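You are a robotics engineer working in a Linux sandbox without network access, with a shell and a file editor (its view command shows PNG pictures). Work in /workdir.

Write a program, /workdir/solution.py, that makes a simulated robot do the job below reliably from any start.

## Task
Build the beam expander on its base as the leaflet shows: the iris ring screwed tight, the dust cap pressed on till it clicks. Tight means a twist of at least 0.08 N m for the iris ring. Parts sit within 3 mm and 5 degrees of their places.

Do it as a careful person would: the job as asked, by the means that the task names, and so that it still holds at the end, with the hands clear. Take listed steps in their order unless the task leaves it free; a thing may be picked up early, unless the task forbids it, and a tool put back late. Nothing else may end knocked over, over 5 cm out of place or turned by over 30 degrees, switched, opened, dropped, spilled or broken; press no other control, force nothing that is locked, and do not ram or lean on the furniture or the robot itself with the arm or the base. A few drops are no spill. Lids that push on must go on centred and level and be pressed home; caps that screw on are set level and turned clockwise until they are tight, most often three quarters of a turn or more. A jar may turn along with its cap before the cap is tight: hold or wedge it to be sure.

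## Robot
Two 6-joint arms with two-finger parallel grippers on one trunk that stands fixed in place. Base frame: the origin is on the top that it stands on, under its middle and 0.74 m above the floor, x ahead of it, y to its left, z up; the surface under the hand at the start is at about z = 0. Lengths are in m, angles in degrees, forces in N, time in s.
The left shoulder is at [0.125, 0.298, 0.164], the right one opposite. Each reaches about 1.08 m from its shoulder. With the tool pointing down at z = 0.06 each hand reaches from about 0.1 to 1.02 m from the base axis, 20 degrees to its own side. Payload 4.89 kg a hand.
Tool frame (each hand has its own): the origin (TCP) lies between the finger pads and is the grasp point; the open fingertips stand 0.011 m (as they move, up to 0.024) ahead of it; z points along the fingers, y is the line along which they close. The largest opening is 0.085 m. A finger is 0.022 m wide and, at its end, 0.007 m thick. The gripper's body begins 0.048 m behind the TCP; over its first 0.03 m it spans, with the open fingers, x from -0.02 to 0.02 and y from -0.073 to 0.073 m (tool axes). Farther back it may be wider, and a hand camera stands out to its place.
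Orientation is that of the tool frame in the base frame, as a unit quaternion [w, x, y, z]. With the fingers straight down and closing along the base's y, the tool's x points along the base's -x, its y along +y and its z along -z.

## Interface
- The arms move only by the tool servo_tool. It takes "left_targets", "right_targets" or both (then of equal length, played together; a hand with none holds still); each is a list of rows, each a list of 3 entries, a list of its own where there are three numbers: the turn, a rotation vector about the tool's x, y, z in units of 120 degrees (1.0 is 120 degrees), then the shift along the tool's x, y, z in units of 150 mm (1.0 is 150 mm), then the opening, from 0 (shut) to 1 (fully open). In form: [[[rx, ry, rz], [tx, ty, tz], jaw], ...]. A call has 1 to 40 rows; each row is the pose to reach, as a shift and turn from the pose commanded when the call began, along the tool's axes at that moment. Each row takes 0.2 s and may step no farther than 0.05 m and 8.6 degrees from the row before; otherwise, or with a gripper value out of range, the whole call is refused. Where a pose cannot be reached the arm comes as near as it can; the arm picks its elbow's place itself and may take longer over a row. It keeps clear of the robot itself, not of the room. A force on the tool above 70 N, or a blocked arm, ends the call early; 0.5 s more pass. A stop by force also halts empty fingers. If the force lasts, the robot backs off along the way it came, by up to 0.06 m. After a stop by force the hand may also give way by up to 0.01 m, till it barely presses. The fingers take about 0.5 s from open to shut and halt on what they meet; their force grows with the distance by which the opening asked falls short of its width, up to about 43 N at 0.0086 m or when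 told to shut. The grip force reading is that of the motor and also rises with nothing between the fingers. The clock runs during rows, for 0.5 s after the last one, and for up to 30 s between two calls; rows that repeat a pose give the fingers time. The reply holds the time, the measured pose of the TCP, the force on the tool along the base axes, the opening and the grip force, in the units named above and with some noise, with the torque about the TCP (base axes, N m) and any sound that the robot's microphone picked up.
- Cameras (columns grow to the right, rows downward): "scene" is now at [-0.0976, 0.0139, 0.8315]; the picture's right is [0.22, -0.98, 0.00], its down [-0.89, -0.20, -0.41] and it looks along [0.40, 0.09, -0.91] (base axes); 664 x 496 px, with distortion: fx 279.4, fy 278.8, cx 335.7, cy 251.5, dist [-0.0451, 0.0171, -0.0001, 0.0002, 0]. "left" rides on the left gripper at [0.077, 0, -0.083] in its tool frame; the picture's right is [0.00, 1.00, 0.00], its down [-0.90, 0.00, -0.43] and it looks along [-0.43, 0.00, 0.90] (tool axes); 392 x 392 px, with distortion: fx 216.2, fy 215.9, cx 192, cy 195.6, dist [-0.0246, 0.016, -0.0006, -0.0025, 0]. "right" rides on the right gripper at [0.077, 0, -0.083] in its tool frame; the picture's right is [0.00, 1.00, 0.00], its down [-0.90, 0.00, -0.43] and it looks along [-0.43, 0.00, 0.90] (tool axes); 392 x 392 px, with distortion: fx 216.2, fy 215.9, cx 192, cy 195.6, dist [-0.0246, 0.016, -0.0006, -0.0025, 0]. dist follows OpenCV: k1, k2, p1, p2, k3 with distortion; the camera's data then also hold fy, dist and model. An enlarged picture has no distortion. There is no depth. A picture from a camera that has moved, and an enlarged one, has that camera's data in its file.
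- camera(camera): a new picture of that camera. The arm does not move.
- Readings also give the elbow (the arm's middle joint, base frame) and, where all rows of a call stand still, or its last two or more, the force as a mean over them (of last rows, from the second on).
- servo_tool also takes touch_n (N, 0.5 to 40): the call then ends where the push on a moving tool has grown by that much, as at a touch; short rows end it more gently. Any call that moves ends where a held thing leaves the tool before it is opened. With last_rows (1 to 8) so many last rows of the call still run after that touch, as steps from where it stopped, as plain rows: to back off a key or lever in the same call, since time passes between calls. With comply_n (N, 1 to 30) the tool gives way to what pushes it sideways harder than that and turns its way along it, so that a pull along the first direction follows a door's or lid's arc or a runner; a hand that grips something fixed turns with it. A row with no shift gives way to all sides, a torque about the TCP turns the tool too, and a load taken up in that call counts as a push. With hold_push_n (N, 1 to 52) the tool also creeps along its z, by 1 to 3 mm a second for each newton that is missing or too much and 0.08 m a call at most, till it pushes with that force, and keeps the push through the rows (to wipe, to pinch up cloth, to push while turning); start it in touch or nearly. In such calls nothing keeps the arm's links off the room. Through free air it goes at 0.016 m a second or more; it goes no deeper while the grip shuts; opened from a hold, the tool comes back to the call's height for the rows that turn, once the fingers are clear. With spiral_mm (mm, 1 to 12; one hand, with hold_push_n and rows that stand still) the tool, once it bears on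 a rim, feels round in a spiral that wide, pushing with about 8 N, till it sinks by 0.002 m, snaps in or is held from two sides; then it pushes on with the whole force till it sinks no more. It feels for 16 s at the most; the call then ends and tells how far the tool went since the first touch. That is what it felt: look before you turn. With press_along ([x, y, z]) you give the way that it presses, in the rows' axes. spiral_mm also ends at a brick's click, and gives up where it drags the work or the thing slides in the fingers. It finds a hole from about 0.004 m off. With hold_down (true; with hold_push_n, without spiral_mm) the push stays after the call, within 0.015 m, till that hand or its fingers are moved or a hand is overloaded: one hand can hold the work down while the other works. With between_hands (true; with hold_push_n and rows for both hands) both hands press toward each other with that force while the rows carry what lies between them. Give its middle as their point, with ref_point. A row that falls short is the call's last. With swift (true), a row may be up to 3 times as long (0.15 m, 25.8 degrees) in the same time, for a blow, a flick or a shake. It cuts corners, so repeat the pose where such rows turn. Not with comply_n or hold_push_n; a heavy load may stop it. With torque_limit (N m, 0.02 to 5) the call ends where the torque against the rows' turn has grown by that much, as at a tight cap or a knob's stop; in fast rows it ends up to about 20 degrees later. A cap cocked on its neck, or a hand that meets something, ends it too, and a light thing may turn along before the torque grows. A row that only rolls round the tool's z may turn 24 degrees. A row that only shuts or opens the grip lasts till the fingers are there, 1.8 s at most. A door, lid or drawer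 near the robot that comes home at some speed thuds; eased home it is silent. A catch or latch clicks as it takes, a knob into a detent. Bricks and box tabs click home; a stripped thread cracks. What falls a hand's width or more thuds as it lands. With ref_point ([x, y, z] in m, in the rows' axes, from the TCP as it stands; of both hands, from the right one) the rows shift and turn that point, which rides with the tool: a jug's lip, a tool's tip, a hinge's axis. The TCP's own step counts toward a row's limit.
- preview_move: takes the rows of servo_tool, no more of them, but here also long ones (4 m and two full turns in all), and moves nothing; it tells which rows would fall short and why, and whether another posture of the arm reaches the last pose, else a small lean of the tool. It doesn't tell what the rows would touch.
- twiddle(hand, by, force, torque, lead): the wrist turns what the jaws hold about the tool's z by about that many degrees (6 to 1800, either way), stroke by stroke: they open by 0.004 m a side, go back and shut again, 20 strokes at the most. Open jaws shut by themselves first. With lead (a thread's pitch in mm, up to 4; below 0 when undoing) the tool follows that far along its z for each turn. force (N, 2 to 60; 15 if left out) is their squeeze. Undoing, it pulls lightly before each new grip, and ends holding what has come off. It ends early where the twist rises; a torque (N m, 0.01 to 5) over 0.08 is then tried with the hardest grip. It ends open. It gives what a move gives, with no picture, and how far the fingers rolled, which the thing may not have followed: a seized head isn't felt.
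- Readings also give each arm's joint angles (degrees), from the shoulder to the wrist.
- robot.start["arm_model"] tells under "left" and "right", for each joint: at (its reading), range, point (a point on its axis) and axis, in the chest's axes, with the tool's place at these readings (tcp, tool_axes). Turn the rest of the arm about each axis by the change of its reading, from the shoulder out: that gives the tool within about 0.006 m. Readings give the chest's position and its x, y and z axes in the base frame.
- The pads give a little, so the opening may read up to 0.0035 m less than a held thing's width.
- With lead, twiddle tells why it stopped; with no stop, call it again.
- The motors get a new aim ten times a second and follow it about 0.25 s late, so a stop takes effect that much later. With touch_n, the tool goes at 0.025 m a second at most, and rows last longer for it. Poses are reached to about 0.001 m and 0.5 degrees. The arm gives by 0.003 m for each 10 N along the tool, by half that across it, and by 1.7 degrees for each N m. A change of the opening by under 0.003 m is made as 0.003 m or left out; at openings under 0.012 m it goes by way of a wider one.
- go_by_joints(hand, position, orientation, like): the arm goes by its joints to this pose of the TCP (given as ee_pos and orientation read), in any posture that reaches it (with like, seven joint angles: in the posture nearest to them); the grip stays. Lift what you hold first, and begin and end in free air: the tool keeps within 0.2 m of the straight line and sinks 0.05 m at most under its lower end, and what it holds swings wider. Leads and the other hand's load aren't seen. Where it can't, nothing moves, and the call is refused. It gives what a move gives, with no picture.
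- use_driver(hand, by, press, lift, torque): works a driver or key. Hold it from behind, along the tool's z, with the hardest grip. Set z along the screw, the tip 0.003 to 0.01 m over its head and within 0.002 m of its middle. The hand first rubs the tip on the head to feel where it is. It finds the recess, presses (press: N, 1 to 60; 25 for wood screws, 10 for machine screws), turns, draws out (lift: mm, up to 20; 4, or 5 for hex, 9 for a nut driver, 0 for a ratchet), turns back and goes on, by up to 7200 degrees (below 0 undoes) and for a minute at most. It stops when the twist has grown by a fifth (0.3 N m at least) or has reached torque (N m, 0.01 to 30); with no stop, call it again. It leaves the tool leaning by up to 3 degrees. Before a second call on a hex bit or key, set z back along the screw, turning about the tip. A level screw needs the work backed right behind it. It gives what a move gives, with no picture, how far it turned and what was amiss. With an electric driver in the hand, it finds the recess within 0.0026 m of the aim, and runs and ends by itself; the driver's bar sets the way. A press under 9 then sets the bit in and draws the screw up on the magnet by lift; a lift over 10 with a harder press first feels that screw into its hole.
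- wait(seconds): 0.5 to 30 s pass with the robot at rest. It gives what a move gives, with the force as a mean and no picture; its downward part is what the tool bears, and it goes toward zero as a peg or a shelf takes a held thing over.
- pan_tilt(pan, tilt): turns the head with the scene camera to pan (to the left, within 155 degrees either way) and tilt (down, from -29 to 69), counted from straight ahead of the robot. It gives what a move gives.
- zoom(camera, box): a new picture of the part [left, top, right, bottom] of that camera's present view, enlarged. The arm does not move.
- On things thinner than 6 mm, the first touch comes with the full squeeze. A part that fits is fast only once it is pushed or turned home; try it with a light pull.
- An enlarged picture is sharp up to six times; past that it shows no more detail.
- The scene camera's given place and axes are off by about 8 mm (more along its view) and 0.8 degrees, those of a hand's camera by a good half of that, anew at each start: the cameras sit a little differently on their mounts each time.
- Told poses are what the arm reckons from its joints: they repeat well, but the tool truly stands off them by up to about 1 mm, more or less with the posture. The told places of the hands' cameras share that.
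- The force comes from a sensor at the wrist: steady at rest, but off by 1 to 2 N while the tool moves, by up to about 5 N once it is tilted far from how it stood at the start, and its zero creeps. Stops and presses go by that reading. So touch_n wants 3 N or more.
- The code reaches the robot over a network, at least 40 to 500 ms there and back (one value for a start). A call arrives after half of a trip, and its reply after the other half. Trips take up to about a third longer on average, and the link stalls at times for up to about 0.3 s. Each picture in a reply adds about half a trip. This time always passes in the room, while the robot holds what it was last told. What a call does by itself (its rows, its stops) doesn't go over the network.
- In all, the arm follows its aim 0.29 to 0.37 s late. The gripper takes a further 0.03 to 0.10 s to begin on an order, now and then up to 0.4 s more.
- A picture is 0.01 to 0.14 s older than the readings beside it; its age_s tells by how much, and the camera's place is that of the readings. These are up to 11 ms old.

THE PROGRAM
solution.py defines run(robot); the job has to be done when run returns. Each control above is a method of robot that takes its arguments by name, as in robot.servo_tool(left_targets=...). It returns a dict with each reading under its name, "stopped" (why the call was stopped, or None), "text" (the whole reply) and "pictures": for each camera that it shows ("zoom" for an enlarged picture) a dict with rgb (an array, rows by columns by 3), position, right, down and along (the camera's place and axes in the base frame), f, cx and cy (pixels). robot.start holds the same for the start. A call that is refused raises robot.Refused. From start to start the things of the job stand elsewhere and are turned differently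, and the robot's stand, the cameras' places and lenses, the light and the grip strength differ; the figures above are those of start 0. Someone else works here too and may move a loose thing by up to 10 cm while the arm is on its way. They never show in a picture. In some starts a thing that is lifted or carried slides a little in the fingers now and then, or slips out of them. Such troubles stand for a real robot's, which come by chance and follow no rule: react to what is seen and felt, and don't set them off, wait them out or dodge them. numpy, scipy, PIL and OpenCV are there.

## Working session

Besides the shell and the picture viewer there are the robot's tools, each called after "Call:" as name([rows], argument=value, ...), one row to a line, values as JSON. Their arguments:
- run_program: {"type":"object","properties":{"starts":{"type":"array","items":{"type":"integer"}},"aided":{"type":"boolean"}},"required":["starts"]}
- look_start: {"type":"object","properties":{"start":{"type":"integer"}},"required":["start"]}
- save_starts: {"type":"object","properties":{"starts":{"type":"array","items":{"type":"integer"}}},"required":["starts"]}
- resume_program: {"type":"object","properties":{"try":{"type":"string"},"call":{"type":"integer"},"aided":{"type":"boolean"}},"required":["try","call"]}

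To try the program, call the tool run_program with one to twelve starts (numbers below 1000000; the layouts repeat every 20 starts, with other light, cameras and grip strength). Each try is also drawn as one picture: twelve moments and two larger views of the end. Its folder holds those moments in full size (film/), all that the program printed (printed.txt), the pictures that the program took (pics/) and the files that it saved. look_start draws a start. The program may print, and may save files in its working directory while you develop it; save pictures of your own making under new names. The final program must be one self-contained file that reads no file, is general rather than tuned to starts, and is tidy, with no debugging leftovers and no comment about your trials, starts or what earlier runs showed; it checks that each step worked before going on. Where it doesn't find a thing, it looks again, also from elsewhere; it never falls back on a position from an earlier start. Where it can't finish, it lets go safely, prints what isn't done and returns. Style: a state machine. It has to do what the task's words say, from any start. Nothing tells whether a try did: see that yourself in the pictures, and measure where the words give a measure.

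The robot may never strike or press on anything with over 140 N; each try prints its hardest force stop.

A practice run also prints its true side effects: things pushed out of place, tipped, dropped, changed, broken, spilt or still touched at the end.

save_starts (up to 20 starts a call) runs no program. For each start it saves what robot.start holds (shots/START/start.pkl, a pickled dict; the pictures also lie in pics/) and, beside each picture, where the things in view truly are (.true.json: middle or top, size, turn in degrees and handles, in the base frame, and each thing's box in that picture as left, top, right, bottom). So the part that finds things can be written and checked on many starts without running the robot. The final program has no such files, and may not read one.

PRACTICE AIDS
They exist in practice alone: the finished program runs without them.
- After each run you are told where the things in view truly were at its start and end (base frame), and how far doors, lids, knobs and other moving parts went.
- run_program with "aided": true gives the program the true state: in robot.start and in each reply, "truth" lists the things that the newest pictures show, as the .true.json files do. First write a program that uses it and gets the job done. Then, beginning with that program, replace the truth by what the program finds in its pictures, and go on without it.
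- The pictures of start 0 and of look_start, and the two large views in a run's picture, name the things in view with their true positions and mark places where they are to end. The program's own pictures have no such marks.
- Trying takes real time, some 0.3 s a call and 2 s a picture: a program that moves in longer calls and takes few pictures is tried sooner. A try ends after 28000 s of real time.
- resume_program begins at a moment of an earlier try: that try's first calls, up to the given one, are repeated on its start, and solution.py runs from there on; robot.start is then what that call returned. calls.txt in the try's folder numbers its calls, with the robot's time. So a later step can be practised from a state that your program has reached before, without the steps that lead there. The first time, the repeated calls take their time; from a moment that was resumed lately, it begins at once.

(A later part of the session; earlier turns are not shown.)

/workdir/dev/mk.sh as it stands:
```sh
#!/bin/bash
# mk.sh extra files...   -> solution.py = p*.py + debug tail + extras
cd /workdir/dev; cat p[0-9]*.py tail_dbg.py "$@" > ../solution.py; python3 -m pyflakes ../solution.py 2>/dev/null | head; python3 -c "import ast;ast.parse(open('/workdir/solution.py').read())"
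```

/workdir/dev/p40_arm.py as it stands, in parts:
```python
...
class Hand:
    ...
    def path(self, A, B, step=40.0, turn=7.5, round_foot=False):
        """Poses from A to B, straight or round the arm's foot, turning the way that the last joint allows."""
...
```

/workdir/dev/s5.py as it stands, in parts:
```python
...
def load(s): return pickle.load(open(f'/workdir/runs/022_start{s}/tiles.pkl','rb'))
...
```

View /workdir/runs/041_start54/film.png

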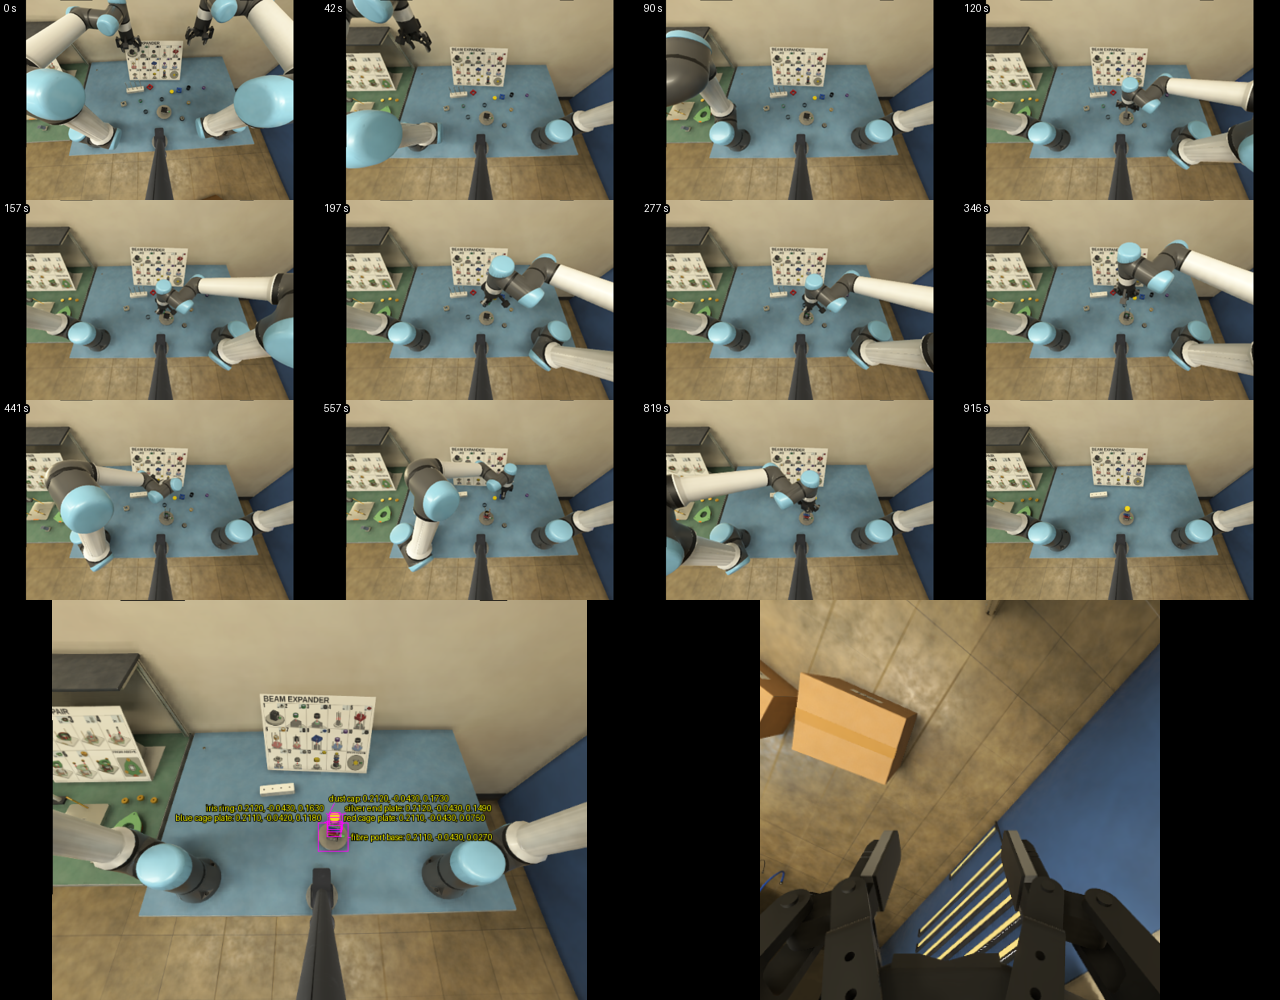

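```bash
cd /workdir; cat dev/v.py; cat dev/tail_dbg.py; cat dev/inj.py; cat dev/r.py; cat dev/tr.sh dev/ev.sh; cat dev/q1.py; sed -n 70,96p runs/041_start54/calls.txt; ls runs/041_start54/pics | sed -n 90,140p | tr '\n' ' '
```

```text
"""v.py RUN out a-b ... : montage of logged views by call range"""
import sys,pickle,numpy as np,cv2
L=pickle.load(open(f'/workdir/runs/{sys.argv[1]}/log.pkl','rb')); ims=[]
for r in sys.argv[3:]:
    a,b=(map(int,r.split('-')) if '-' in r else (int(r),int(r)))
    for i,l in enumerate(L):
        if a<=l['call']<=b:
            im=(255*(l['rgb']/255.)**.7).astype(np.uint8); im=cv2.resize(im,(392,392))
            cv2.putText(im,f"v{i} c{l['call']} {l['state']} "+' '.join(f'{k[:6]} {s:.2f}' for k,(s,_) in l['fits'].items()),(3,14),0,.45,(255,255,0),1,cv2.LINE_AA); ims.append(im)
n=min(len(ims),4); ims+=[0*ims[0]]*(-len(ims)%n)
cv2.imwrite(f'/workdir/pics/{sys.argv[2]}.jpg',np.vstack([np.hstack(ims[i:i+n]) for i in range(0,len(ims),n)])[...,::-1],[1,88])


# ======== development only
import pickle as _pk, time as _tm, os as _os, io as _io, traceback as _tb
np.set_printoptions(suppress=True, precision=2, linewidth=200)
cv2.setNumThreads(1); _LASTV = []
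LOG = []; CALLS = [0]; FITS = []; TRACE = []
_NAMES = {id(v): n for n, v in list(globals().items()) if isinstance(v, (Kind, Shape))}
for _n, _v in list(globals().items()):
    if isinstance(_v, Kind): _NAMES[id(_v.shape)] = _n + ".shape"
def _overlay(view, shape, T, screens, text):
    im = (255 * (np.clip(view.rgb, 0, 255) / 255.) ** 0.65).astype(np.uint8).copy()
    k = 392 / im.shape[0]
    im = cv2.resize(im, None, fx=k, fy=k, interpolation=cv2.INTER_AREA) if k != 1 else im
    for l in _LASTV: l._slopes.clear()
    _LASTV[:] = [view]
    e = visible_edges(view, shape, T, screens) if shape is not None else None
    if e is not None and len(e.points):
        off, w, n = e.find(T, 1.5)
        for u, o, ww in zip(e.pixels(T) * k, off, w):
            cv2.circle(im, (int(u[0] * 8), int(u[1] * 8)), 6, (0, 255, 0) if abs(o) < 1.3 and ww > .1 else (255, 0, 0), -1, cv2.LINE_AA, 3)
    cv2.putText(im, text, (3, 14), 0, .45, (255, 255, 0), 1, cv2.LINE_AA)
    out = np.zeros((392, 392, 3), np.uint8); w = min(im.shape[1], 392); out[:, :w] = im[:392, :w]
    return out
_refine = refine
def refine(views, shape, T, spread, screens=(), pivot=None, prior=None, yaw=0.0):
    fit = _refine(views, shape, T, spread, screens, pivot, prior, yaw)
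    v = views[-1]
    if not isinstance(v, Plan):
        key = _NAMES.get(id(shape), "tower").replace(".shape", "")
        old = v.__dict__.setdefault("fits", {}).get(key)
        if old is None or fit.score > old[0].score: v.fits[key] = (fit, shape, screens)
    return fit
def flush():
    over = []
    for i, l in enumerate(LOG):
        v = l.pop("view")
        l["fits"] = {k: (f.score, f.pose) for k, (f, _, _) in getattr(v, "fits", {}).items()}
        if l["state"] == "calibrate": continue
        for k, (f, shape, screens) in (getattr(v, "fits", None) or {"-": (Fit(None), None, ())}).items():
            over.append((v, shape, f.pose, screens, f"v{i} c{l['call']} {l['state']} {k} {f.score:.2f}"))
    for k in range(0, min(len(over), 300), 20):
        ims = [_overlay(*o) for o in over[k:k + 20]]; ims = ims + [0 * ims[0]] * (-len(ims) % 5)
        cv2.imwrite(f"over{k // 20}.jpg", np.vstack([np.hstack(ims[i:i + 5]) for i in range(0, len(ims), 5)])[..., ::-1], [1, 88])
    _pk.dump(LOG, open("log.pkl", "wb"))
def trace(*a):
    TRACE.append(f"[{CALLS[0]} t{Spy.t:.0f}] " + " ".join(str(x) for x in a))
    open("trace.txt", "a").write(TRACE[-1] + "\n")
class Spy:
    t = 0; state = ""
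    def __init__(s, robot):
        s._r = robot; s.start = robot.start; s.Refused = robot.Refused; s.truth = robot.start.get("truth"); Spy.t = robot.start.get("t", 0); s.last = robot.start
    def __getattr__(s, name):
        f = getattr(s._r, name)
        def call(**kw):
            r = f(**kw); CALLS[0] += 1
            if r.get("truth") is not None: s.truth = r["truth"]
            if "t" in r: Spy.t = r["t"]
            if "left_ee_pos" in r: s.last = r
            extra = [l for l in r.get("text", "").split("\n") if l and not l.startswith(("t:", "left_", "right_", "chest", "head pan", "Pictures", "picture", "stops so far", "hardest press")) and "joints allow" not in l]
            extra = [l for l in extra if "changed by as much as was asked" not in l]
            if name not in ("zoom", "camera") and extra: trace("   ", name, "|", " / ".join(extra)[:260])
            return r
        return call
_look = Hand.look
def look(self, point, radius):
    for l in LOG[-3:]: l['view']._slopes.clear()
    v = _look(self, point, radius)
    LOG.append(dict(call=CALLS[0], state=Spy.state, view=v, side=self.side, rgb=v.rgb, f=v.f, centre=v.centre, camera=v.camera.copy(), tool=v.tool, opening=self.opening, truth=self.robot.truth))
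    return v
Hand.look = look
_feel = Hand.feel
def feel(self, *legs, force=5.0):
    r = _feel(self, *legs, force=force)
    trace("    feel", r, "to goal", (self.pose[:3, 3] - legs[-1][0][:3, 3]), "F", self.force)
    return r
Hand.feel = feel
def say(hand, tag):
    trace(f"{tag}: p", hand.pose[:3, 3], "F", hand.force, "M", hand.moment, f"w {hand.opening:.1f}", (hand.stopped or "")[:70])
    print(TRACE[-1])
def tru(robot, name, near):
    c = [t for t in robot.truth or [] if t["name"] == name]
    if not c: return None
    t = min(c, key=lambda t: np.linalg.norm(1000 * np.array(t["centre"]) - near))
    return t["centre"], t["yaw"], t["tilt"], t["foot_top_z"]
_measure_load = measure_load
def measure_load(hand):
    a = hand.pose @ squared_up(hand.load.kind, hand.load.pose)
    _measure_load(hand)
    b = hand.pose @ hand.load.pose; R = rot(Z, tool_yaw(hand.pose))
    trace("    load moved", (b[:3, 3] - a[:3, 3]) @ R, rotvec(b[:3, :3] @ a[:3, :3].T) @ R, "mid in tool", hand.load.middle())
_measure_foot = measure_foot
def measure_foot(hand):
    a = hand.load.pose; _measure_foot(hand); trace("    foot moved", hand.load.pose[:3, 3] - a[:3, 3])
_is_seated = seen_seated
def seen_seated(bench, hand, part, proud=0.0):
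    r = _is_seated(bench, hand, part, proud); f = LOG[-1]["view"].__dict__.get("fits", {})
    trace("    seated", round(r, 2), {k: round(v[0].score, 2) for k, v in f.items()}); return r
_measure_tower = measure_tower
def measure_tower(bench, hand, height, *more):
    a = bench.base; v = _measure_tower(bench, hand, height, *more)
    trace("    tower moved", bench.base[:3, 3] - a[:3, 3], round(wrap(yaw_of(bench.base) - yaw_of(a)), 2))
    return v
class _P(_pk.Pickler):
    def persistent_id(s, o):
        return "robot" if isinstance(o, Spy) else _NAMES.get(id(o))
def dump(builder, state):
    name = f"state{CALLS[0]}.pkl"
    st = builder.robot.start
    d = {k: v for k, v in vars(builder).items()}
    flat = lambda o: {k: v for k, v in vars(o).items()}
    class P(_P):
        def reducer_override(s, o):
            if isinstance(o, type) and o.__name__ in ("Bench", "Hand", "Part", "Move"): return eval, ("__CLASSES__['%s']" % o.__name__,)
            return NotImplemented
    P(open(name, "wb"), 4).dump(dict(d=d, state=state, call=CALLS[0], pics={s: st["pictures"][s] for s in ("left", "right")}, arm_model=st["arm_model"]))
def restore(robot, path):
    import builtins; builtins.__CLASSES__ = globals()
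    class U(_pk.Unpickler):
        def persistent_load(s, n): return robot if n == "robot" else eval(n, globals())
    s = U(open(path, "rb")).load()
    robot.start = dict(robot.start, pictures=s["pics"], arm_model=s["arm_model"])
    b = Builder.__new__(Builder); vars(b).update(dict(attempts=0, rescues=[]), **s["d"]); CALLS[0] = s["call"]
    for k in ("doubted", "strays"): vars(b.bench).setdefault(k, [])
    for h in b.bench.hands: h.ready = h._high_pose(h.inward * 35)
    return b, State[s["state"].upper()]
def instrument():
    for st in State:
        name = st.name.lower()
        if hasattr(Builder, name):
            def wrapped(self, _f=getattr(Builder, name), _n=name):
                Spy.state = _n; k = len(self.bench.built); t0 = _tm.process_time()
                trace(_n.upper(), k, STEPS[k][0].name if k < len(STEPS) else "", self.hand.side)
                if _n != "calibrate": dump(self, _n)
                try:
                    r = _f(self)
                except Exception as e:
                    trace("  TROUBLE", repr(e)[:300], "at", self.hand.pose[:3, 3]); raise
                if _n == "plan" and r is State.PICK:
                    m = self.move; trace("    move", m.hand.side, m.part.middle(), "pitch", m.part.pitch(), "yaw", round(tool_yaw(m.grasp)), "tilt", round(tool_tilt(m.grasp)), m.last_tilt, "seat" if m.seating else "RELAY", f"cpu {_tm.process_time() - t0:.1f}")
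                if _n in ("survey", "search"):
                    trace("    loose", [(p.kind.name.split()[0], *p.middle().round().astype(int).tolist(), p.pitch()) for p in self.bench.loose], "base", self.bench.base[:3, 3], "missing", [k.name for k in self.bench.missing()], "strays", [(k.name.split()[0], *p.mean(0)[:2].round().astype(int).tolist(), len(p)) for k, p in self.bench.strays])
                if _n == "rescue" and r is State.PUT_DOWN:
                    m = self.move; trace("    rescued", m.hand.side, m.grasp[:3, 3], "yaw", round(tool_yaw(m.grasp)), "tilt", round(tool_tilt(m.grasp)), "w", m.hand.opening)
                return r
            setattr(Builder, name, wrapped)
RESUME = None
def run(robot):
    robot = Spy(robot); instrument()
    try:
        if RESUME:
            b, state = restore(robot, RESUME); b.run(prepare(b, state))
        else:
            Builder(robot).run()
    except Exception:
        _tb.print_exc(); print(_tb.format_exc()[-900:])
    finally:
        flush(); import resource; print("calls", CALLS[0], "looks", len(LOG), "MB", resource.getrusage(0).ru_maxrss // 1024, "cpu", int(_tm.process_time()))
def prepare(b, state): return state
STOP_AT = [99]
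_plan = Builder.plan
Builder.plan = lambda self: State.DONE if len(self.bench.built) >= STOP_AT[0] else _plan(self)


# ---- practice only: let parts fall to exercise the recovery
INJ = dict(done=set(), b=None, rng=None, p=0.5, rod=1.0, steps=range(15))
_init = Builder.__init__
def _init2(self, robot):
    _init(self, robot); INJ["b"] = self
    INJ["rng"] = np.random.default_rng(int(robot.start["pictures"]["scene"]["rgb"].sum()))
Builder.__init__ = _init2
_play = Hand.play
def play(self, poses, **options):
    b = INJ["b"]
    if b is None or not self.load or options or Spy.state not in ("pick", "carry") or len(poses) < 5: return _play(self, poses, **options)
    k, rng = len(b.bench.built), INJ["rng"]
    if k not in INJ:
        INJ[k] = ("pick" if rng.random() < (0.1 if self.load.kind is ROD else 0.35) else "carry") if k in INJ["steps"] and rng.random() < (INJ["rod"] if self.load.kind is ROD else INJ["p"]) else None
    if INJ[k] != Spy.state: return _play(self, poses, **options)
    INJ[k] = None
    n = len(poses) - 1 if Spy.state == "pick" else int(np.clip(len(poses) * rng.uniform(0.2, 1.1), 1, len(poses) - 1))
    if n > 15: _play(self, poses[:n - 10]); poses, n = poses[n - 10:], 10
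    rows = self._rows((poses + poses[-1:] * 2)[:n + 2])
    for row in rows[self.side + "_targets"][n - 1:]: row[2] = min(1.0, row[2] + 0.25)
    self._read(self.robot.servo_tool(**rows))
    self.aim, lost, self.load = self.pose, self.load, None
    _play(self, [self.aim] * 2)
    trace("  INJECT", Spy.state, "part at", (self.pose @ lost.pose)[:3, 3])
    raise Dropped(f"the {lost.kind.name} was let fall")
Hand.play = play
_survey = Builder.survey
def survey(self):
    r = _survey(self)
    k = len(self.bench.built)
    if self.lifted:
        t = self.robot.camera(camera="scene").get("truth") or []
        trace("    truth", [(1000 * np.array(x["centre"])).astype(int).tolist() + [x["tilt"]] for x in t if x["name"] == STEPS[k][0].name])
    return r
Builder.survey = survey
INJ.update(steps=range(2, 6), rod=0.65)
STOP_AT[0] = 6
#!/bin/bash
# tr.sh RUN [from line]: short trace
grep -v "feel False\|tower moved\|load moved\|servo_tool | stopped in row.*touch\|servo_tool | stopped in row.*push\|servo_tool | heard: t[ai]" /workdir/runs/$1/trace.txt | tail -n +${2:-1} | cut -c1-${3:-250}
#!/bin/bash
# ev.sh RUN [from call] [to call]: events only
awk -v a=${2:-0} -v b=${3:-99999} '{c=substr($1,2)+0} c>=a && c<=b' /workdir/runs/$1/trace.txt | grep -v "feel False\|tower moved\|servo_tool | stopped in row.*touch\|servo_tool | stopped in row.*push\|servo_tool | heard: t[aih]\|\] PLAN\|\] RECOVER\|\] PICK\|\] CARRY\|\] INSERT\|\] CHECK\|\] SURVEY" | grep -v "${4:-load moved\|feel True}" | sed -E 's/loose \[.*\] base \[[^]]*\] /loose.. /; s/ +/ /g; s/ t[0-9]+\]/]/' | cut -c1-200
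from off import *
g=load_code(); globals().update(g)
import sys
def st(run,c):
    F=Fake(6); r=g['Spy'](F); b,s=g['restore'](r,f'/workdir/runs/{run}/state{c}.pkl'); return b
if __name__=='__main__':
  for c in (823,1008,1092):
    b=st('036_start46',c); h=b.bench.hands[1]
    print(c,np.array(b.bench.surroundings)-[[1e5,0,1e5,0],[0]*4,[0]*4]); print(' leaflet',np.array(b.bench.leaflet)[:,:2].min(0),np.array(b.bench.leaflet)[:,:2].max(0))
    print(' pose',h.pose[:3,3],tool_yaw(h.pose),tool_tilt(h.pose),'joints',[p.round() for p in h.posture(h.pose)[0]], 'room',b.bench.room(h,[h.pose],85,b.bench.posts()))
    print(' goal',b.bench.spoilt[-1][:3,3],tool_yaw(b.bench.spoilt[-1]),tool_tilt(b.bench.spoilt[-1]))
70 151.7 s servo_tool
71 153.7 s servo_tool
72 156.9 s servo_tool
73 156.9 s zoom
74 157.1 s zoom
75 158.3 s servo_tool
76 160.5 s servo_tool
77 163.1 s servo_tool
78 163.2 s zoom
79 164.6 s servo_tool
80 164.7 s zoom
81 164.8 s zoom
82 167.2 s servo_tool
83 167.2 s zoom
84 168.7 s servo_tool
85 168.8 s zoom
86 168.9 s zoom
87 170.8 s servo_tool
88 170.9 s zoom
89 172.1 s servo_tool
90 172.2 s zoom
91 172.3 s zoom
92 174.8 s servo_tool
93 174.8 s zoom
94 176.1 s servo_tool
95 176.1 s zoom
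96 176.3 s zoom
103_zoom.png 104_zoom.json 104_zoom.png 106_zoom.json 106_zoom.png 108_zoom.json 108_zoom.png 109_zoom.json 109_zoom.png 111_zoom.json 111_zoom.png 114_zoom.json 114_zoom.png 115_zoom.json 115_zoom.png 117_zoom.json 117_zoom.png 119_zoom.json 119_zoom.png 120_zoom.json 120_zoom.png 122_zoom.json 122_zoom.png 124_zoom.json 124_zoom.png 125_zoom.json 125_zoom.png 128_zoom.json 128_zoom.png 130_zoom.json 130_zoom.png 131_zoom.json 131_zoom.png 133_zoom.json 133_zoom.png 135_zoom.json 135_zoom.png 136_zoom.json 136_zoom.png 141_zoom.json 141_zoom.png 142_zoom.json 142_zoom.png 150_zoom.json 150_zoom.png 152_zoom.json 152_zoom.png 156_zoom.json 156_zoom.png 161_zoom.json 161_zoom.png 
```

```bash
cd /workdir; cat > dev/pm.py <<'E'
"""pm.py RUN out a b [size]: montage of the run's own pictures"""
import sys,glob,cv2,numpy as np,os
fs=sorted(f for f in glob.glob(f'/workdir/runs/{sys.argv[1]}/pics/*.png') if int(sys.argv[3])<=int(os.path.basename(f).split('_')[0])<=int(sys.argv[4]))
s=int(sys.argv[5]) if len(sys.argv)>5 else 300
ims=[]
for f in fs:
    im=(255*(cv2.imread(f)/255.)**.7).astype(np.uint8); im=cv2.resize(im,(s,s),interpolation=cv2.INTER_AREA); cv2.putText(im,os.path.basename(f)[:-4],(3,14),0,.45,(0,255,255),1,cv2.LINE_AA); ims.append(im)
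n=min(len(ims),1560//s); ims+=[0*ims[0]]*(-len(ims)%n)
cv2.imwrite(f'/workdir/pics/{sys.argv[2]}.jpg',np.vstack([np.hstack(ims[i:i+n]) for i in range(0,len(ims),n)]),[1,88])
E
python3 dev/pm.py 041_start54 out 84 142 260; cat runs/041_start54/pics/104_zoom.json | head -c 900
```

```text
{"position": [0.1588, -0.0994, 0.171], "right": [-0.7273, 0.6864, 0.0026], "down": [0.6198, 0.6552, 0.432], "along": [0.2948, 0.3157, -0.9019], "f": 765.0, "cx": 214.9, "cy": 98.0, "age_s": 0.039}
```

View /workdir/pics/out.jpg

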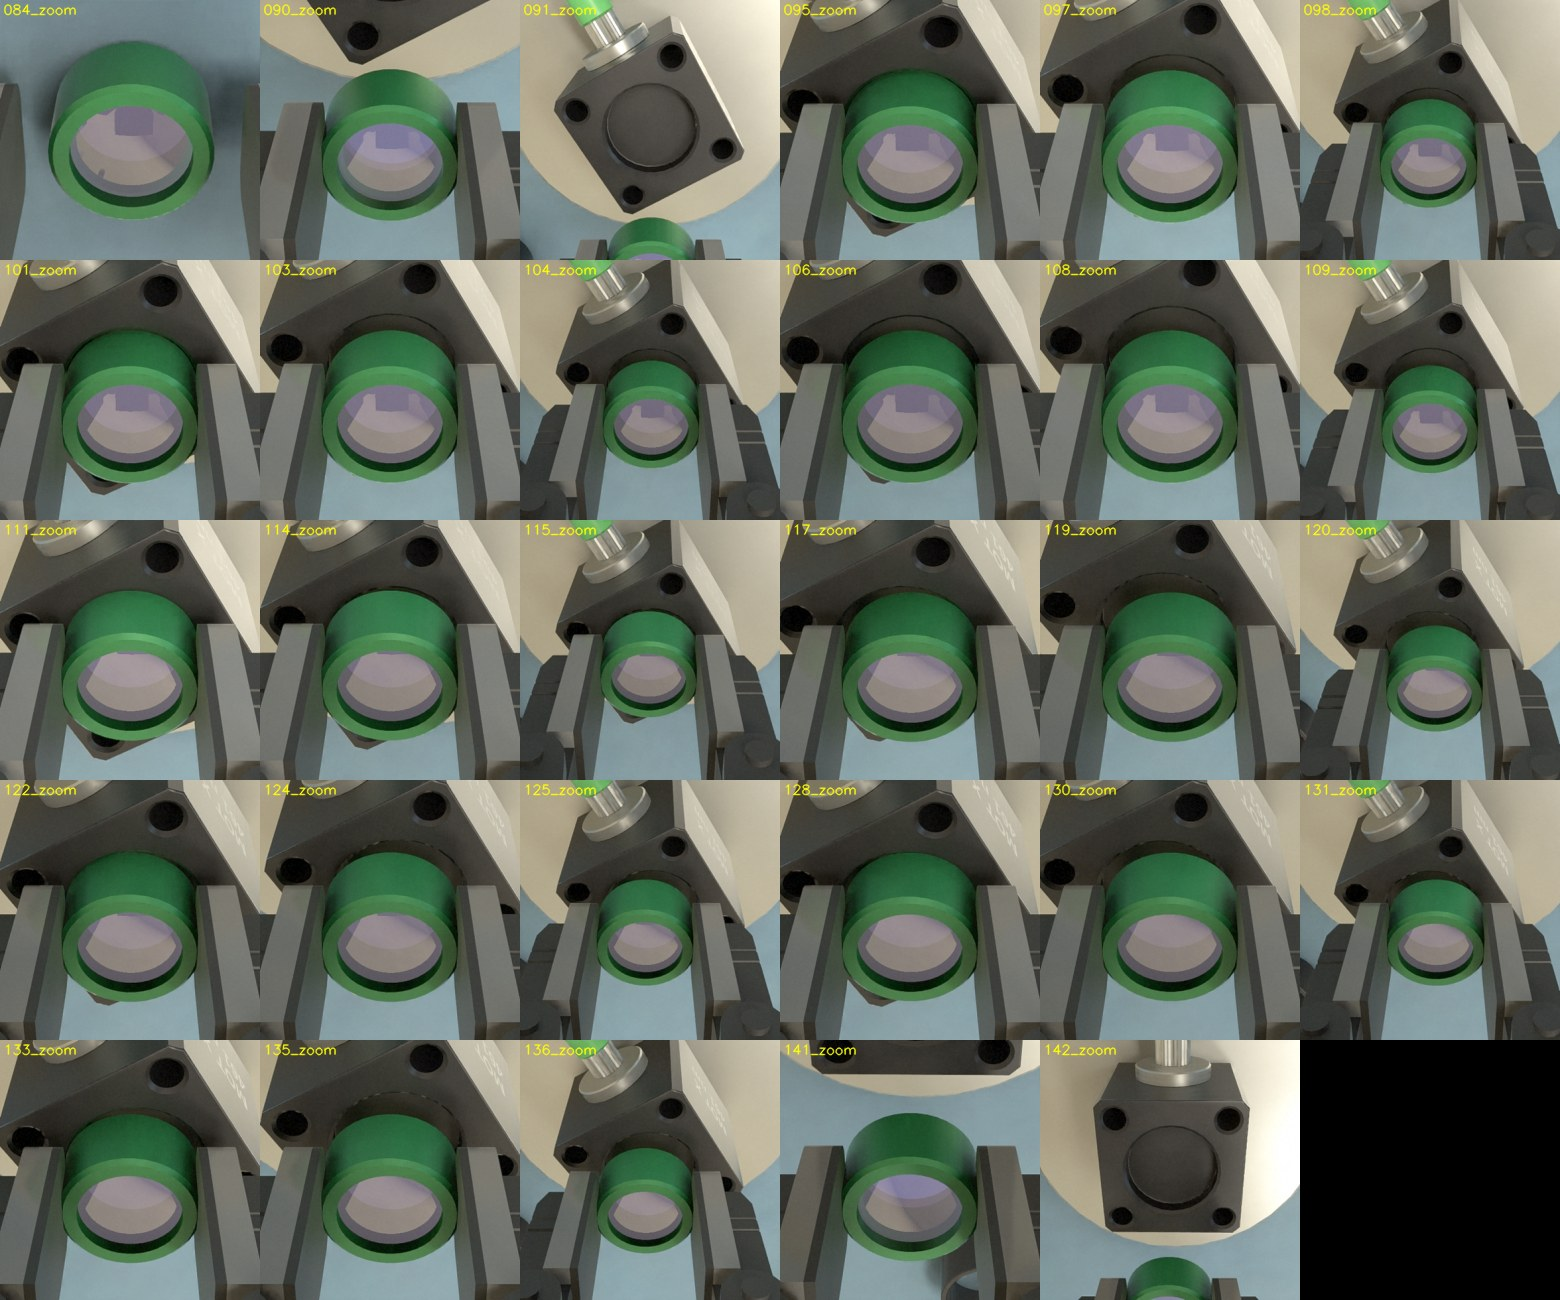

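```bash
cd /workdir/dev; echo 'STOP_AT[0] = 1' > r.py; ./mk.sh r.py
```

```text
(no output)
```

Call:
run_program(starts=[54])

```text
start 54: the program ran to its end; ended at 168 s after 81 calls; force stops 0; side effects: none; picture: runs/042_start54/film.png
truly, at the start (base frame, m): fibre port base middle [0.211, -0.043, 0.027], turned -103.0 degrees; cage rod middle [0.404, 0.224, 0.067], turned -84.0 degrees; cage rod middle [0.407, 0.19, 0.067], turned -84.0 degrees; cage rod middle [0.41, 0.156, 0.067], turned -84.0 degrees; cage rod middle [0.414, 0.123, 0.067], turned -84.0 degrees; green lens cell middle [0.312, 0.132, 0.007], turned 147.0 degrees; short lens tube middle [0.317, -0.032, 0.008], turned 84.0 degrees; red cage plate middle [0.434, 0.058, 0.006], turned 138.0 degrees; gold waveplate cell middle [0.275, -0.234, 0.007], turned -31.0 degrees; long lens tube middle [0.402, -0.252, 0.015], turned -20.0 degrees; blue cage plate middle [0.39, -0.175, 0.006], turned 77.0 degrees; purple lens cell middle [0.401, -0.38, 0.007], turned -94.0 degrees; short lens tube middle [0.221, 0.092, 0.008], turned 84.0 degrees; silver end plate middle [0.293, 0.259, 0.01], turned -165.0 degrees; iris ring middle [0.153, -0.169, 0.011], turned -70.0 degrees; dust cap middle [0.379, -0.115, 0.007], turned -77.0 degrees
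truly, at the end (base frame, m): fibre port base middle [0.211, -0.043, 0.027], turned -103.0 degrees; cage rod middle [0.404, 0.224, 0.067], turned -84.0 degrees; cage rod middle [0.407, 0.19, 0.067], turned -84.0 degrees; cage rod middle [0.41, 0.156, 0.067], turned -84.0 degrees; cage rod middle [0.414, 0.123, 0.067], turned -84.0 degrees; green lens cell middle [0.21, -0.042, 0.056], turned 133.0 degrees; short lens tube middle [0.317, -0.032, 0.008], turned 84.0 degrees; red cage plate middle [0.434, 0.058, 0.006], turned 138.0 degrees; gold waveplate cell middle [0.275, -0.234, 0.007], turned -31.0 degrees; purple lens cell middle [0.401, -0.38, 0.007], turned -94.0 degrees; short lens tube middle [0.221, 0.092, 0.008], turned 84.0 degrees; silver end plate middle [0.293, 0.259, 0.01], turned -165.0 degrees; iris ring middle [0.153, -0.169, 0.011], turned -70.0 degrees; dust cap middle [0.379, -0.115, 0.007], turned -77.0 degrees; rod stand middle [0.409, 0.173, 0.013], turned -84.0 degrees; expander leaflet middle [0.598, 0.01, 0.133], turned -93.0 degrees
calls 81 looks 25 MB 293 cpu 23
```

```bash
cd /workdir; cat runs/042_start54/trace.txt | cut -c1-220 | tail -40; diff <(head -76 runs/041_start54/calls.txt) <(head -76 runs/042_start54/calls.txt) | head -10; ls runs/042_start54/pics | tail -24 | tr '\n' ' '
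```

```text
[0 t0] SURVEY 0 green lens cell right
[17 t20]     loose [('cage', 411, 131, 66, 0), ('cage', 407, 165, 66, 0), ('cage', 403, 199, 66, 0), ('cage', 399, 232, 66, 0), ('blue', 392, -166, 6, 0), ('iris', 155, -163, 11, 0), ('green', 309, 139, 7, 0), ('red', 43
[17 t20] CALIBRATE 0 green lens cell right
[63 t139] PLAN 0 green lens cell right
[63 t139]     move right [309.02 133.36   7.  ] pitch 0 yaw 60 tilt 0 0 seat cpu 1.1
[63 t139] PICK 0 green lens cell right
[67 t149]     feel False to goal [ 0.11 -0.18  0.13] F [0.6 0.2 0.3]
[71 t154] CARRY 0 green lens cell right
[73 t157]     load moved [0.09 0.05 0.13] [ 0.02  0.19 -0.  ] mid in tool [ 0.6   0.05 23.56]
[74 t157]     tower moved [-0.07 -0.04 -0.14] -0.04
[76 t161]     feel False to goal [-0.17  0.39 -0.39] F [ 0.4  0.  -0.2]
[76 t161] INSERT 0 green lens cell right
[77 t164]     feel True to goal [-0.07  0.29  4.01] F [ 0.4 -0.1  0.7]
[79 t167] CHECK 0 green lens cell right
[81 t168]     tower moved [0.07 0.13 0.13] 0.04
[81 t168]     seated 0.85 {'tower': 0.87, 'GREEN': 0.85}
[81 t168] PLAN 1 short lens tube right
9,10c9,10
< 9 20.5 s zoom
< 10 20.6 s zoom
---
> 9 20.4 s zoom
> 10 20.5 s zoom
15,16c15,16
< 15 21.0 s zoom
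< 16 21.1 s zoom
---
063_zoom.json 063_zoom.png 065_zoom.json 065_zoom.png 068_zoom.json 068_zoom.png 070_zoom.json 070_zoom.png 073_zoom.json 073_zoom.png 075_zoom.json 075_zoom.png 078_zoom.json 078_zoom.png 080_zoom.json 080_zoom.png 084_zoom.json 084_zoom.png 090_zoom.json 090_zoom.png 091_zoom.json 091_zoom.png 099_zoom.json 099_zoom.png 
```

```bash
cd /workdir; python3 - <<'E'
import json,glob,numpy as np
np.set_printoptions(suppress=True,precision=2)
for run in ('041_start54','042_start54'):
  print(run)
  for f in sorted(glob.glob(f'runs/{run}/pics/*_zoom.json')):
    n=int(f.split('/')[-1].split('_')[0])
    if 84<=n<=136:
        d=json.load(open(f)); R=np.array([d['right'],d['down'],d['along']]).T
        M=np.array([[0,1,0],[-0.9026,0,-0.4305],[-0.4305,0,0.9026]]).T
        T=R@M.T; p=1000*np.array(d['position'])-T@np.array([77,0,-82.7])
        print(n,p,T[:,2]*57.3,d['age_s'])
E
python3 dev/pm.py 041_start54 out 90 97 390
```

```text
041_start54
84 [312.4  131.57  30.01] [  0.     0.01 -57.3 ] 0.056
90 [234.83 -17.84  93.73] [ -0.03  -0.14 -57.3 ] 0.044
91 [234.83 -17.84  93.73] [ -0.03  -0.14 -57.3 ] 0.037
95 [211.6  -43.17  82.34] [ -0.05  -0.12 -57.3 ] 0.051
97 [211.38 -43.29  88.12] [ -0.05  -0.14 -57.3 ] 0.03
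98 [211.38 -43.28  88.12] [ -0.05  -0.13 -57.3 ] 0.033
101 [211.59 -43.07  82.82] [ -0.05   0.17 -57.3 ] 0.046
103 [211.58 -43.17  88.41] [ -0.05   0.16 -57.3 ] 0.025
104 [211.59 -43.16  88.42] [ -0.04   0.17 -57.3 ] 0.039
106 [212.8  -42.07  84.42] [ -0.04   0.17 -57.3 ] 0.038
108 [212.85 -41.97  88.39] [ -0.08   0.16 -57.3 ] 0.029
109 [212.85 -41.96  88.4 ] [ -0.07   0.17 -57.3 ] 0.056
111 [210.79 -44.01  83.15] [ -0.05  -0.61 -57.3 ] 0.026
114 [210.25 -44.64  87.41] [ -0.08  -0.64 -57.3 ] 0.028
115 [210.25 -44.64  87.41] [ -0.08  -0.64 -57.3 ] 0.031
117 [209.07 -43.73  83.72] [  4.12   4.   -57.01] 0.031
119 [208.92 -43.31  88.12] [  4.09   4.01 -57.01] 0.042
120 [209.03 -43.3   88.13] [  4.1    4.02 -57.01] 0.036
122 [210.23 -45.45  83.19] [  4.08   3.55 -57.05] 0.032
124 [210.21 -46.39  88.07] [  4.06   3.54 -57.04] 0.024
125 [210.32 -46.28  88.08] [  4.07   3.54 -57.04] 0.028
128 [208.45 -44.46  83.39] [  4.1    3.52 -57.05] 0.044
130 [207.66 -44.48  88.49] [  4.1    3.52 -57.04] 0.046
131 [207.67 -44.47  88.5 ] [  4.11   3.52 -57.04] 0.039
133 [210.85 -45.43  83.31] [  5.28   5.24 -56.81] 0.035
135 [210.56 -45.82  88.39] [  5.3    5.22 -56.82] 0.027
136 [210.56 -45.82  88.39] [  5.3    5.22 -56.82] 0.054
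042_start54
84 [312.29 131.34  30.16] [  0.03   0.28 -57.3 ] 0.053
90 [235.41 -17.53  94.59] [ -0.02  -0.09 -57.3 ] 0.03
91 [235.4  -17.53  94.59] [ -0.02  -0.09 -57.3 ] 0.057
99 [235.57 -17.84  94.45] [ -0.05  -0.11 -57.3 ] 0.024
```

View /workdir/pics/out.jpg

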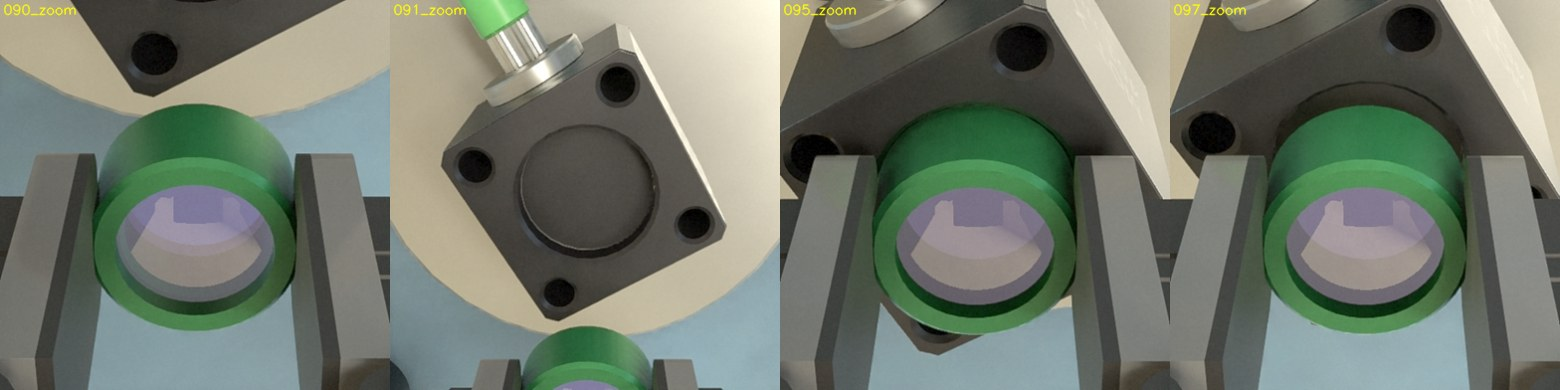

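```bash
cd /workdir; dev/ev.sh 040_start51 90 700 | head -90; cat dev/q5.py; cat dev/off.py; cat dev/k2.py; cat dev/ed.py
```

```text
[90] SEARCH 1 short lens tube right
[92] loose.. missing [] strays []
[92] move right [303.91 104.25 7.5 ] pitch 0 yaw 45 tilt 0 0 seat cpu 2.1
[110] seated 0.76 {'tower': 0.84, 'SHORT_TUBE': 0.78}
[110] move right [433.33 165.52 66.5 ] pitch 0 yaw 73 tilt 0 0 seat cpu 3.8
[121] INJECT carry part at [ 231.78 -188.66 89.65]
[121] TROUBLE Dropped('the cage rod was let fall') at [ 231.6 -189.2 211.1]
[143] truth [[295, -163, 3, 90], [436, 131, 67, 0], [434, 97, 67, 0], [433, 63, 67, 0]]
[143] loose.. missing [] strays []
[143] move right [432.38 131.58 66.5 ] pitch 0 yaw 73 tilt 0 0 seat cpu 3.2
[161] foot moved [-0.4 -0. 0. ]
[168] seated 0.78 {'ROD': 0.78}
[168] move right [431.4 97.59 66.5 ] pitch 0 yaw 73 tilt 0 0 seat cpu 2.2
[179] INJECT carry part at [300.45 -84.85 94.98]
[179] TROUBLE Dropped('the cage rod was let fall') at [299.8 -85.3 217. ]
[201] truth [[295, -163, 3, 90], [210, -199, 89, 0], [234, -74, 14, 100], [433, 63, 67, 0]]
[201] loose.. missing ['cage rod'] strays [('cage', 214, -73, 1334)]
[201] INSPECT 3 cage rod right
[205] seated 0.01 {'ROD': 0.01}
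[205] SEARCH 3 cage rod right
[207] loose.. missing ['cage rod'] strays [('cage', 217, -75, 1482)]
[207] RESCUE 3 cage rod right
[220] rescued right [217.44 -72.69 23.99] yaw -10 tilt 0 w 5.5
[220] PUT_DOWN 3 cage rod right
[226] move right [285. 165. 3.] pitch 90 yaw 60 tilt 0 90 seat cpu 1.4
[245] INSPECT 3 cage rod right
[247] seated 0.8 {'ROD': 0.8}
[249] seated 0.83 {'ROD': 0.83}
[251] seated 0.84 {'ROD': 0.84}
[251] move right [430.46 63.54 66.5 ] pitch 0 yaw 43 tilt 0 0 seat cpu 1.2
[261] INJECT carry part at [306.26 -90.23 70.64]
[261] TROUBLE Dropped('the cage rod was let fall') at [306.1 -90. 192. ]
[283] truth [[295, -163, 3, 90], [210, -199, 89, 0], [240, -203, 89, 0], [281, -150, 17, 89]]
[283] loose.. missing ['cage rod'] strays [('cage', 290, -143, 1859)]
[283] INSPECT 4 cage rod right
[287] seated 0.01 {'ROD': 0.02}
[287] SEARCH 4 cage rod right
[333] TROUBLE Trouble('the cage rod is nowhere to be seen') at [380.7 413.4 174.4]
[356] truth [[295, -163, 3, 90], [210, -199, 89, 0], [240, -203, 89, 0], [281, -150, 17, 89]]
[356] loose.. missing ['cage rod'] strays [('cage', 290, -143, 1863)]
[356] INSPECT 4 cage rod right
[360] seated 0.03 {'ROD': 0.05}
[360] SEARCH 4 cage rod left
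[375] servo_tool | left hand out of reach, approached as far as the arm can: row 8 (row 8: the arm would meet the robot's body; short by 0.019 m and 5.0 degrees)
[403] TROUBLE Trouble('the cage rod is nowhere to be seen') at [ 216.9 -350.1 175. ]
[425] truth [[295, -163, 3, 90], [210, -199, 89, 0], [240, -203, 89, 0], [281, -150, 17, 89]]
[425] loose.. missing ['cage rod'] strays [('cage', 290, -143, 1865)]
[425] INSPECT 4 cage rod left
[429] seated 0.03 {'ROD': 0.05}
[429] SEARCH 4 cage rod left
[485] TROUBLE Trouble('the cage rod is nowhere to be seen') at [380.2 586.6 174.1]
[507] truth [[295, -163, 3, 90], [210, -199, 89, 0], [240, -203, 89, 0], [281, -150, 17, 89]]
[507] loose.. missing ['cage rod'] strays [('cage', 290, -143, 1868)]
[507] INSPECT 4 cage rod left
[511] seated 0.22 {'ROD': 0.22}
[511] SEARCH 4 cage rod right
[561] TROUBLE Trouble('the cage rod is nowhere to be seen') at [ 130.1 -673.2 173.9]
[582] truth [[295, -163, 3, 90], [210, -199, 89, 0], [240, -203, 89, 0], [281, -150, 17, 89]]
[582] loose.. missing ['cage rod'] strays [('cage', 290, -143, 1868)]
[582] INSPECT 4 cage rod right
[586] seated 0.01 {'ROD': 0.01}
[586] SEARCH 4 cage rod right
[589] servo_tool | right hand out of reach, approached as far as the arm can: row 15 (row 15: the arm would meet the robot's body; short by 0.018 m and 4.0 degrees)
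[590] servo_tool | right hand out of reach, approached as far as the arm can: row 1 (row 1: the arm would meet the robot's body; short by 0.011 m and 2.0 degrees)
[634] TROUBLE Trouble('the cage rod is nowhere to be seen') at [441. 551.6 222.2]
[656] truth [[295, -163, 3, 90], [210, -199, 89, 0], [240, -203, 89, 0], [281, -150, 17, 89]]
[656] loose.. missing ['cage rod'] strays [('cage', 290, -143, 1870)]
[656] INSPECT 4 cage rod left
[660] seated 0.26 {'ROD': 0.31}
[660] SEARCH 4 cage rod left
"""q5.py RUN STATECALL calls... : redo gather on logged hand views / head tiles"""
from q1 import *
import pickle,json,glob,copy,time
run=sys.argv[1]; L=pickle.load(open(f'/workdir/runs/{run}/log.pkl','rb'))
def show(b,tag): print(tag,'rods',[(*p.middle().round().astype(int).tolist(),p.pitch()) for p in b.loose if p.kind is ROD],'missing',dict((k.name,n) for k,n in b.missing().items()),'strays',[(k.name[:4],*p.mean(0)[:2].round().astype(int).tolist(),len(p)) for k,p in b.strays])
def head(run,n):
    fs=sorted(glob.glob(f'/workdir/runs/{run}/pics/*_*.json'),key=lambda f:int(f.split('/')[-1].split('_')[0]))
    idx=[i for i,f in enumerate(fs) if f.endswith('_scene.json')]; groups=[]
    for i in idx:
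        t=[]
        for f in fs[i+1:]:
            j=json.load(open(f))
            if not f.endswith('zoom.json') or j['position'][2]<0.7: break
            j['rgb']=cv2.imread(f[:-4]+'png')[...,::-1].copy(); t.append(j)
        if len(t)>8: groups.append(t)
    return groups[n]
if __name__=='__main__':
  B=st(run,int(sys.argv[2])).bench
  tiles=head(run,int(sys.argv[3])); B.head_plan=lambda: Plan([View(t,shifted(camera_pose(t),B.head_error)) for t in tiles],*HEAD_AREA)
  for h in B.hands: h.parked=True
  t0=time.time(); B.survey(); show(B,f'head {time.time()-t0:.1f}s'); keep=[p for p in B.loose if not(p.is_standing_rod() and p.heights()[0]<2)]
  for l in L:
    if l['state'] in('search','rescue') and (len(sys.argv)<5 or str(l['call']) in sys.argv[4:]):
        v=View(dict(rgb=l['rgb'],f=l['f'],cx=l['centre'][0],cy=l['centre'][1]),l['camera']); B.loose=list(keep)
        class H: look=staticmethod(lambda *a:v)
        pt=apply(l['camera'],(0,-90,320)); B.gather(B.hand_plan(H,pt*[1,1,0])); show(B,f"c{l['call']} {pt[:2].round()}")
import pickle, json, glob
def load_code(*extra):
    g = {}
    exec(''.join(open(f).read() for f in sorted(glob.glob('/workdir/dev/p[0-9]*.py')) + ['/workdir/dev/tail_dbg.py'] + list(extra)), g)
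    return g
class Fake:
    Refused = ValueError
    def __init__(s, k):
        s.start = pickle.load(open(f'/workdir/shots/{k}/start.pkl', 'rb'))
        s.start['truth'] = json.load(open(f'/workdir/shots/{k}/pics/000_scene.true.json'))['things']
from plan_test import *
for k in range(20):
    b=setup(k); b.built=[Part(kd,upright(s)) for kd,s in STEPS[:2]]
    for kd,_ in STEPS[:2]:
        c=[p for p in b.loose if p.kind is kd]
        if c: b.loose.remove(c[0])
    out=[]
    for j in range(2,6):
        rods=[p for p in b.loose if p.kind is ROD]; b.loose.remove(rods[0]); seat=STEPS[j][1]; row=[]
        for tilt,up in ((0,0),(0,25),(-8,0),(-15,0),(-35,0)):
            part=Part(ROD,ROD.resting((300,0),0,LYING))
            G=facing((up,0,0.8+corner_drop(tilt)),fingertip(6)*Z,0,tilt); G=shifted(G,(300,0,0))
            held=squared_up(ROD,inverse(G)@part.pose)
            if (pointing_down((0,0,0),0,tilt+90)@held)[2,2]<0: held=ROD.reversed(held)
            rs=[best_seating(b,h,ROD,seat,held) for h in b.hands]; r=max(rs,key=lambda e:e[0])
            row.append('%3.0f'%max(r[0],-99) + ('@%3.0f'%r[1][0][2,3] if r[1] and k==0 else ''))
        out.append(' '.join(row)); b.built.append(Part(ROD,upright(seat)))
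    print('%2d'%k,' | '.join(out))
def sub(f,a,b):
    s=open(f).read(); assert s.count(a)==1,(f,s.count(a),a); open(f,'w').write(s.replace(a,b))
def between(f,a,b,new):
    s=open(f).read(); assert s.count(a)==1,(f,s.count(a),a); i=s.index(a); j=s.index(b,i+1) if b else len(s); open(f,'w').write(s[:i]+new+s[j:])
```

```bash
cd /workdir/dev; python3 v.py 040_start51 out 288-297; python3 q5.py 040_start51 283 3 289 291 293 295 2>&1 | cut -c1-250
```

```text
head 15.7s rods [] missing {'cage rod': 2} strays [('cage', 290, -143, 1859)]
c289 [ 292. -145.] rods [(300, -186, 3, 90)] missing {'cage rod': 1} strays []
c291 [307. -92.] rods [] missing {'cage rod': 2} strays [('cage', 293, -154, 2125)]
c293 [ 331. -101.] rods [(300, -185, 3, 90)] missing {'cage rod': 1} strays []
c295 [ 132. -102.] rods [] missing {'cage rod': 2} strays []
```

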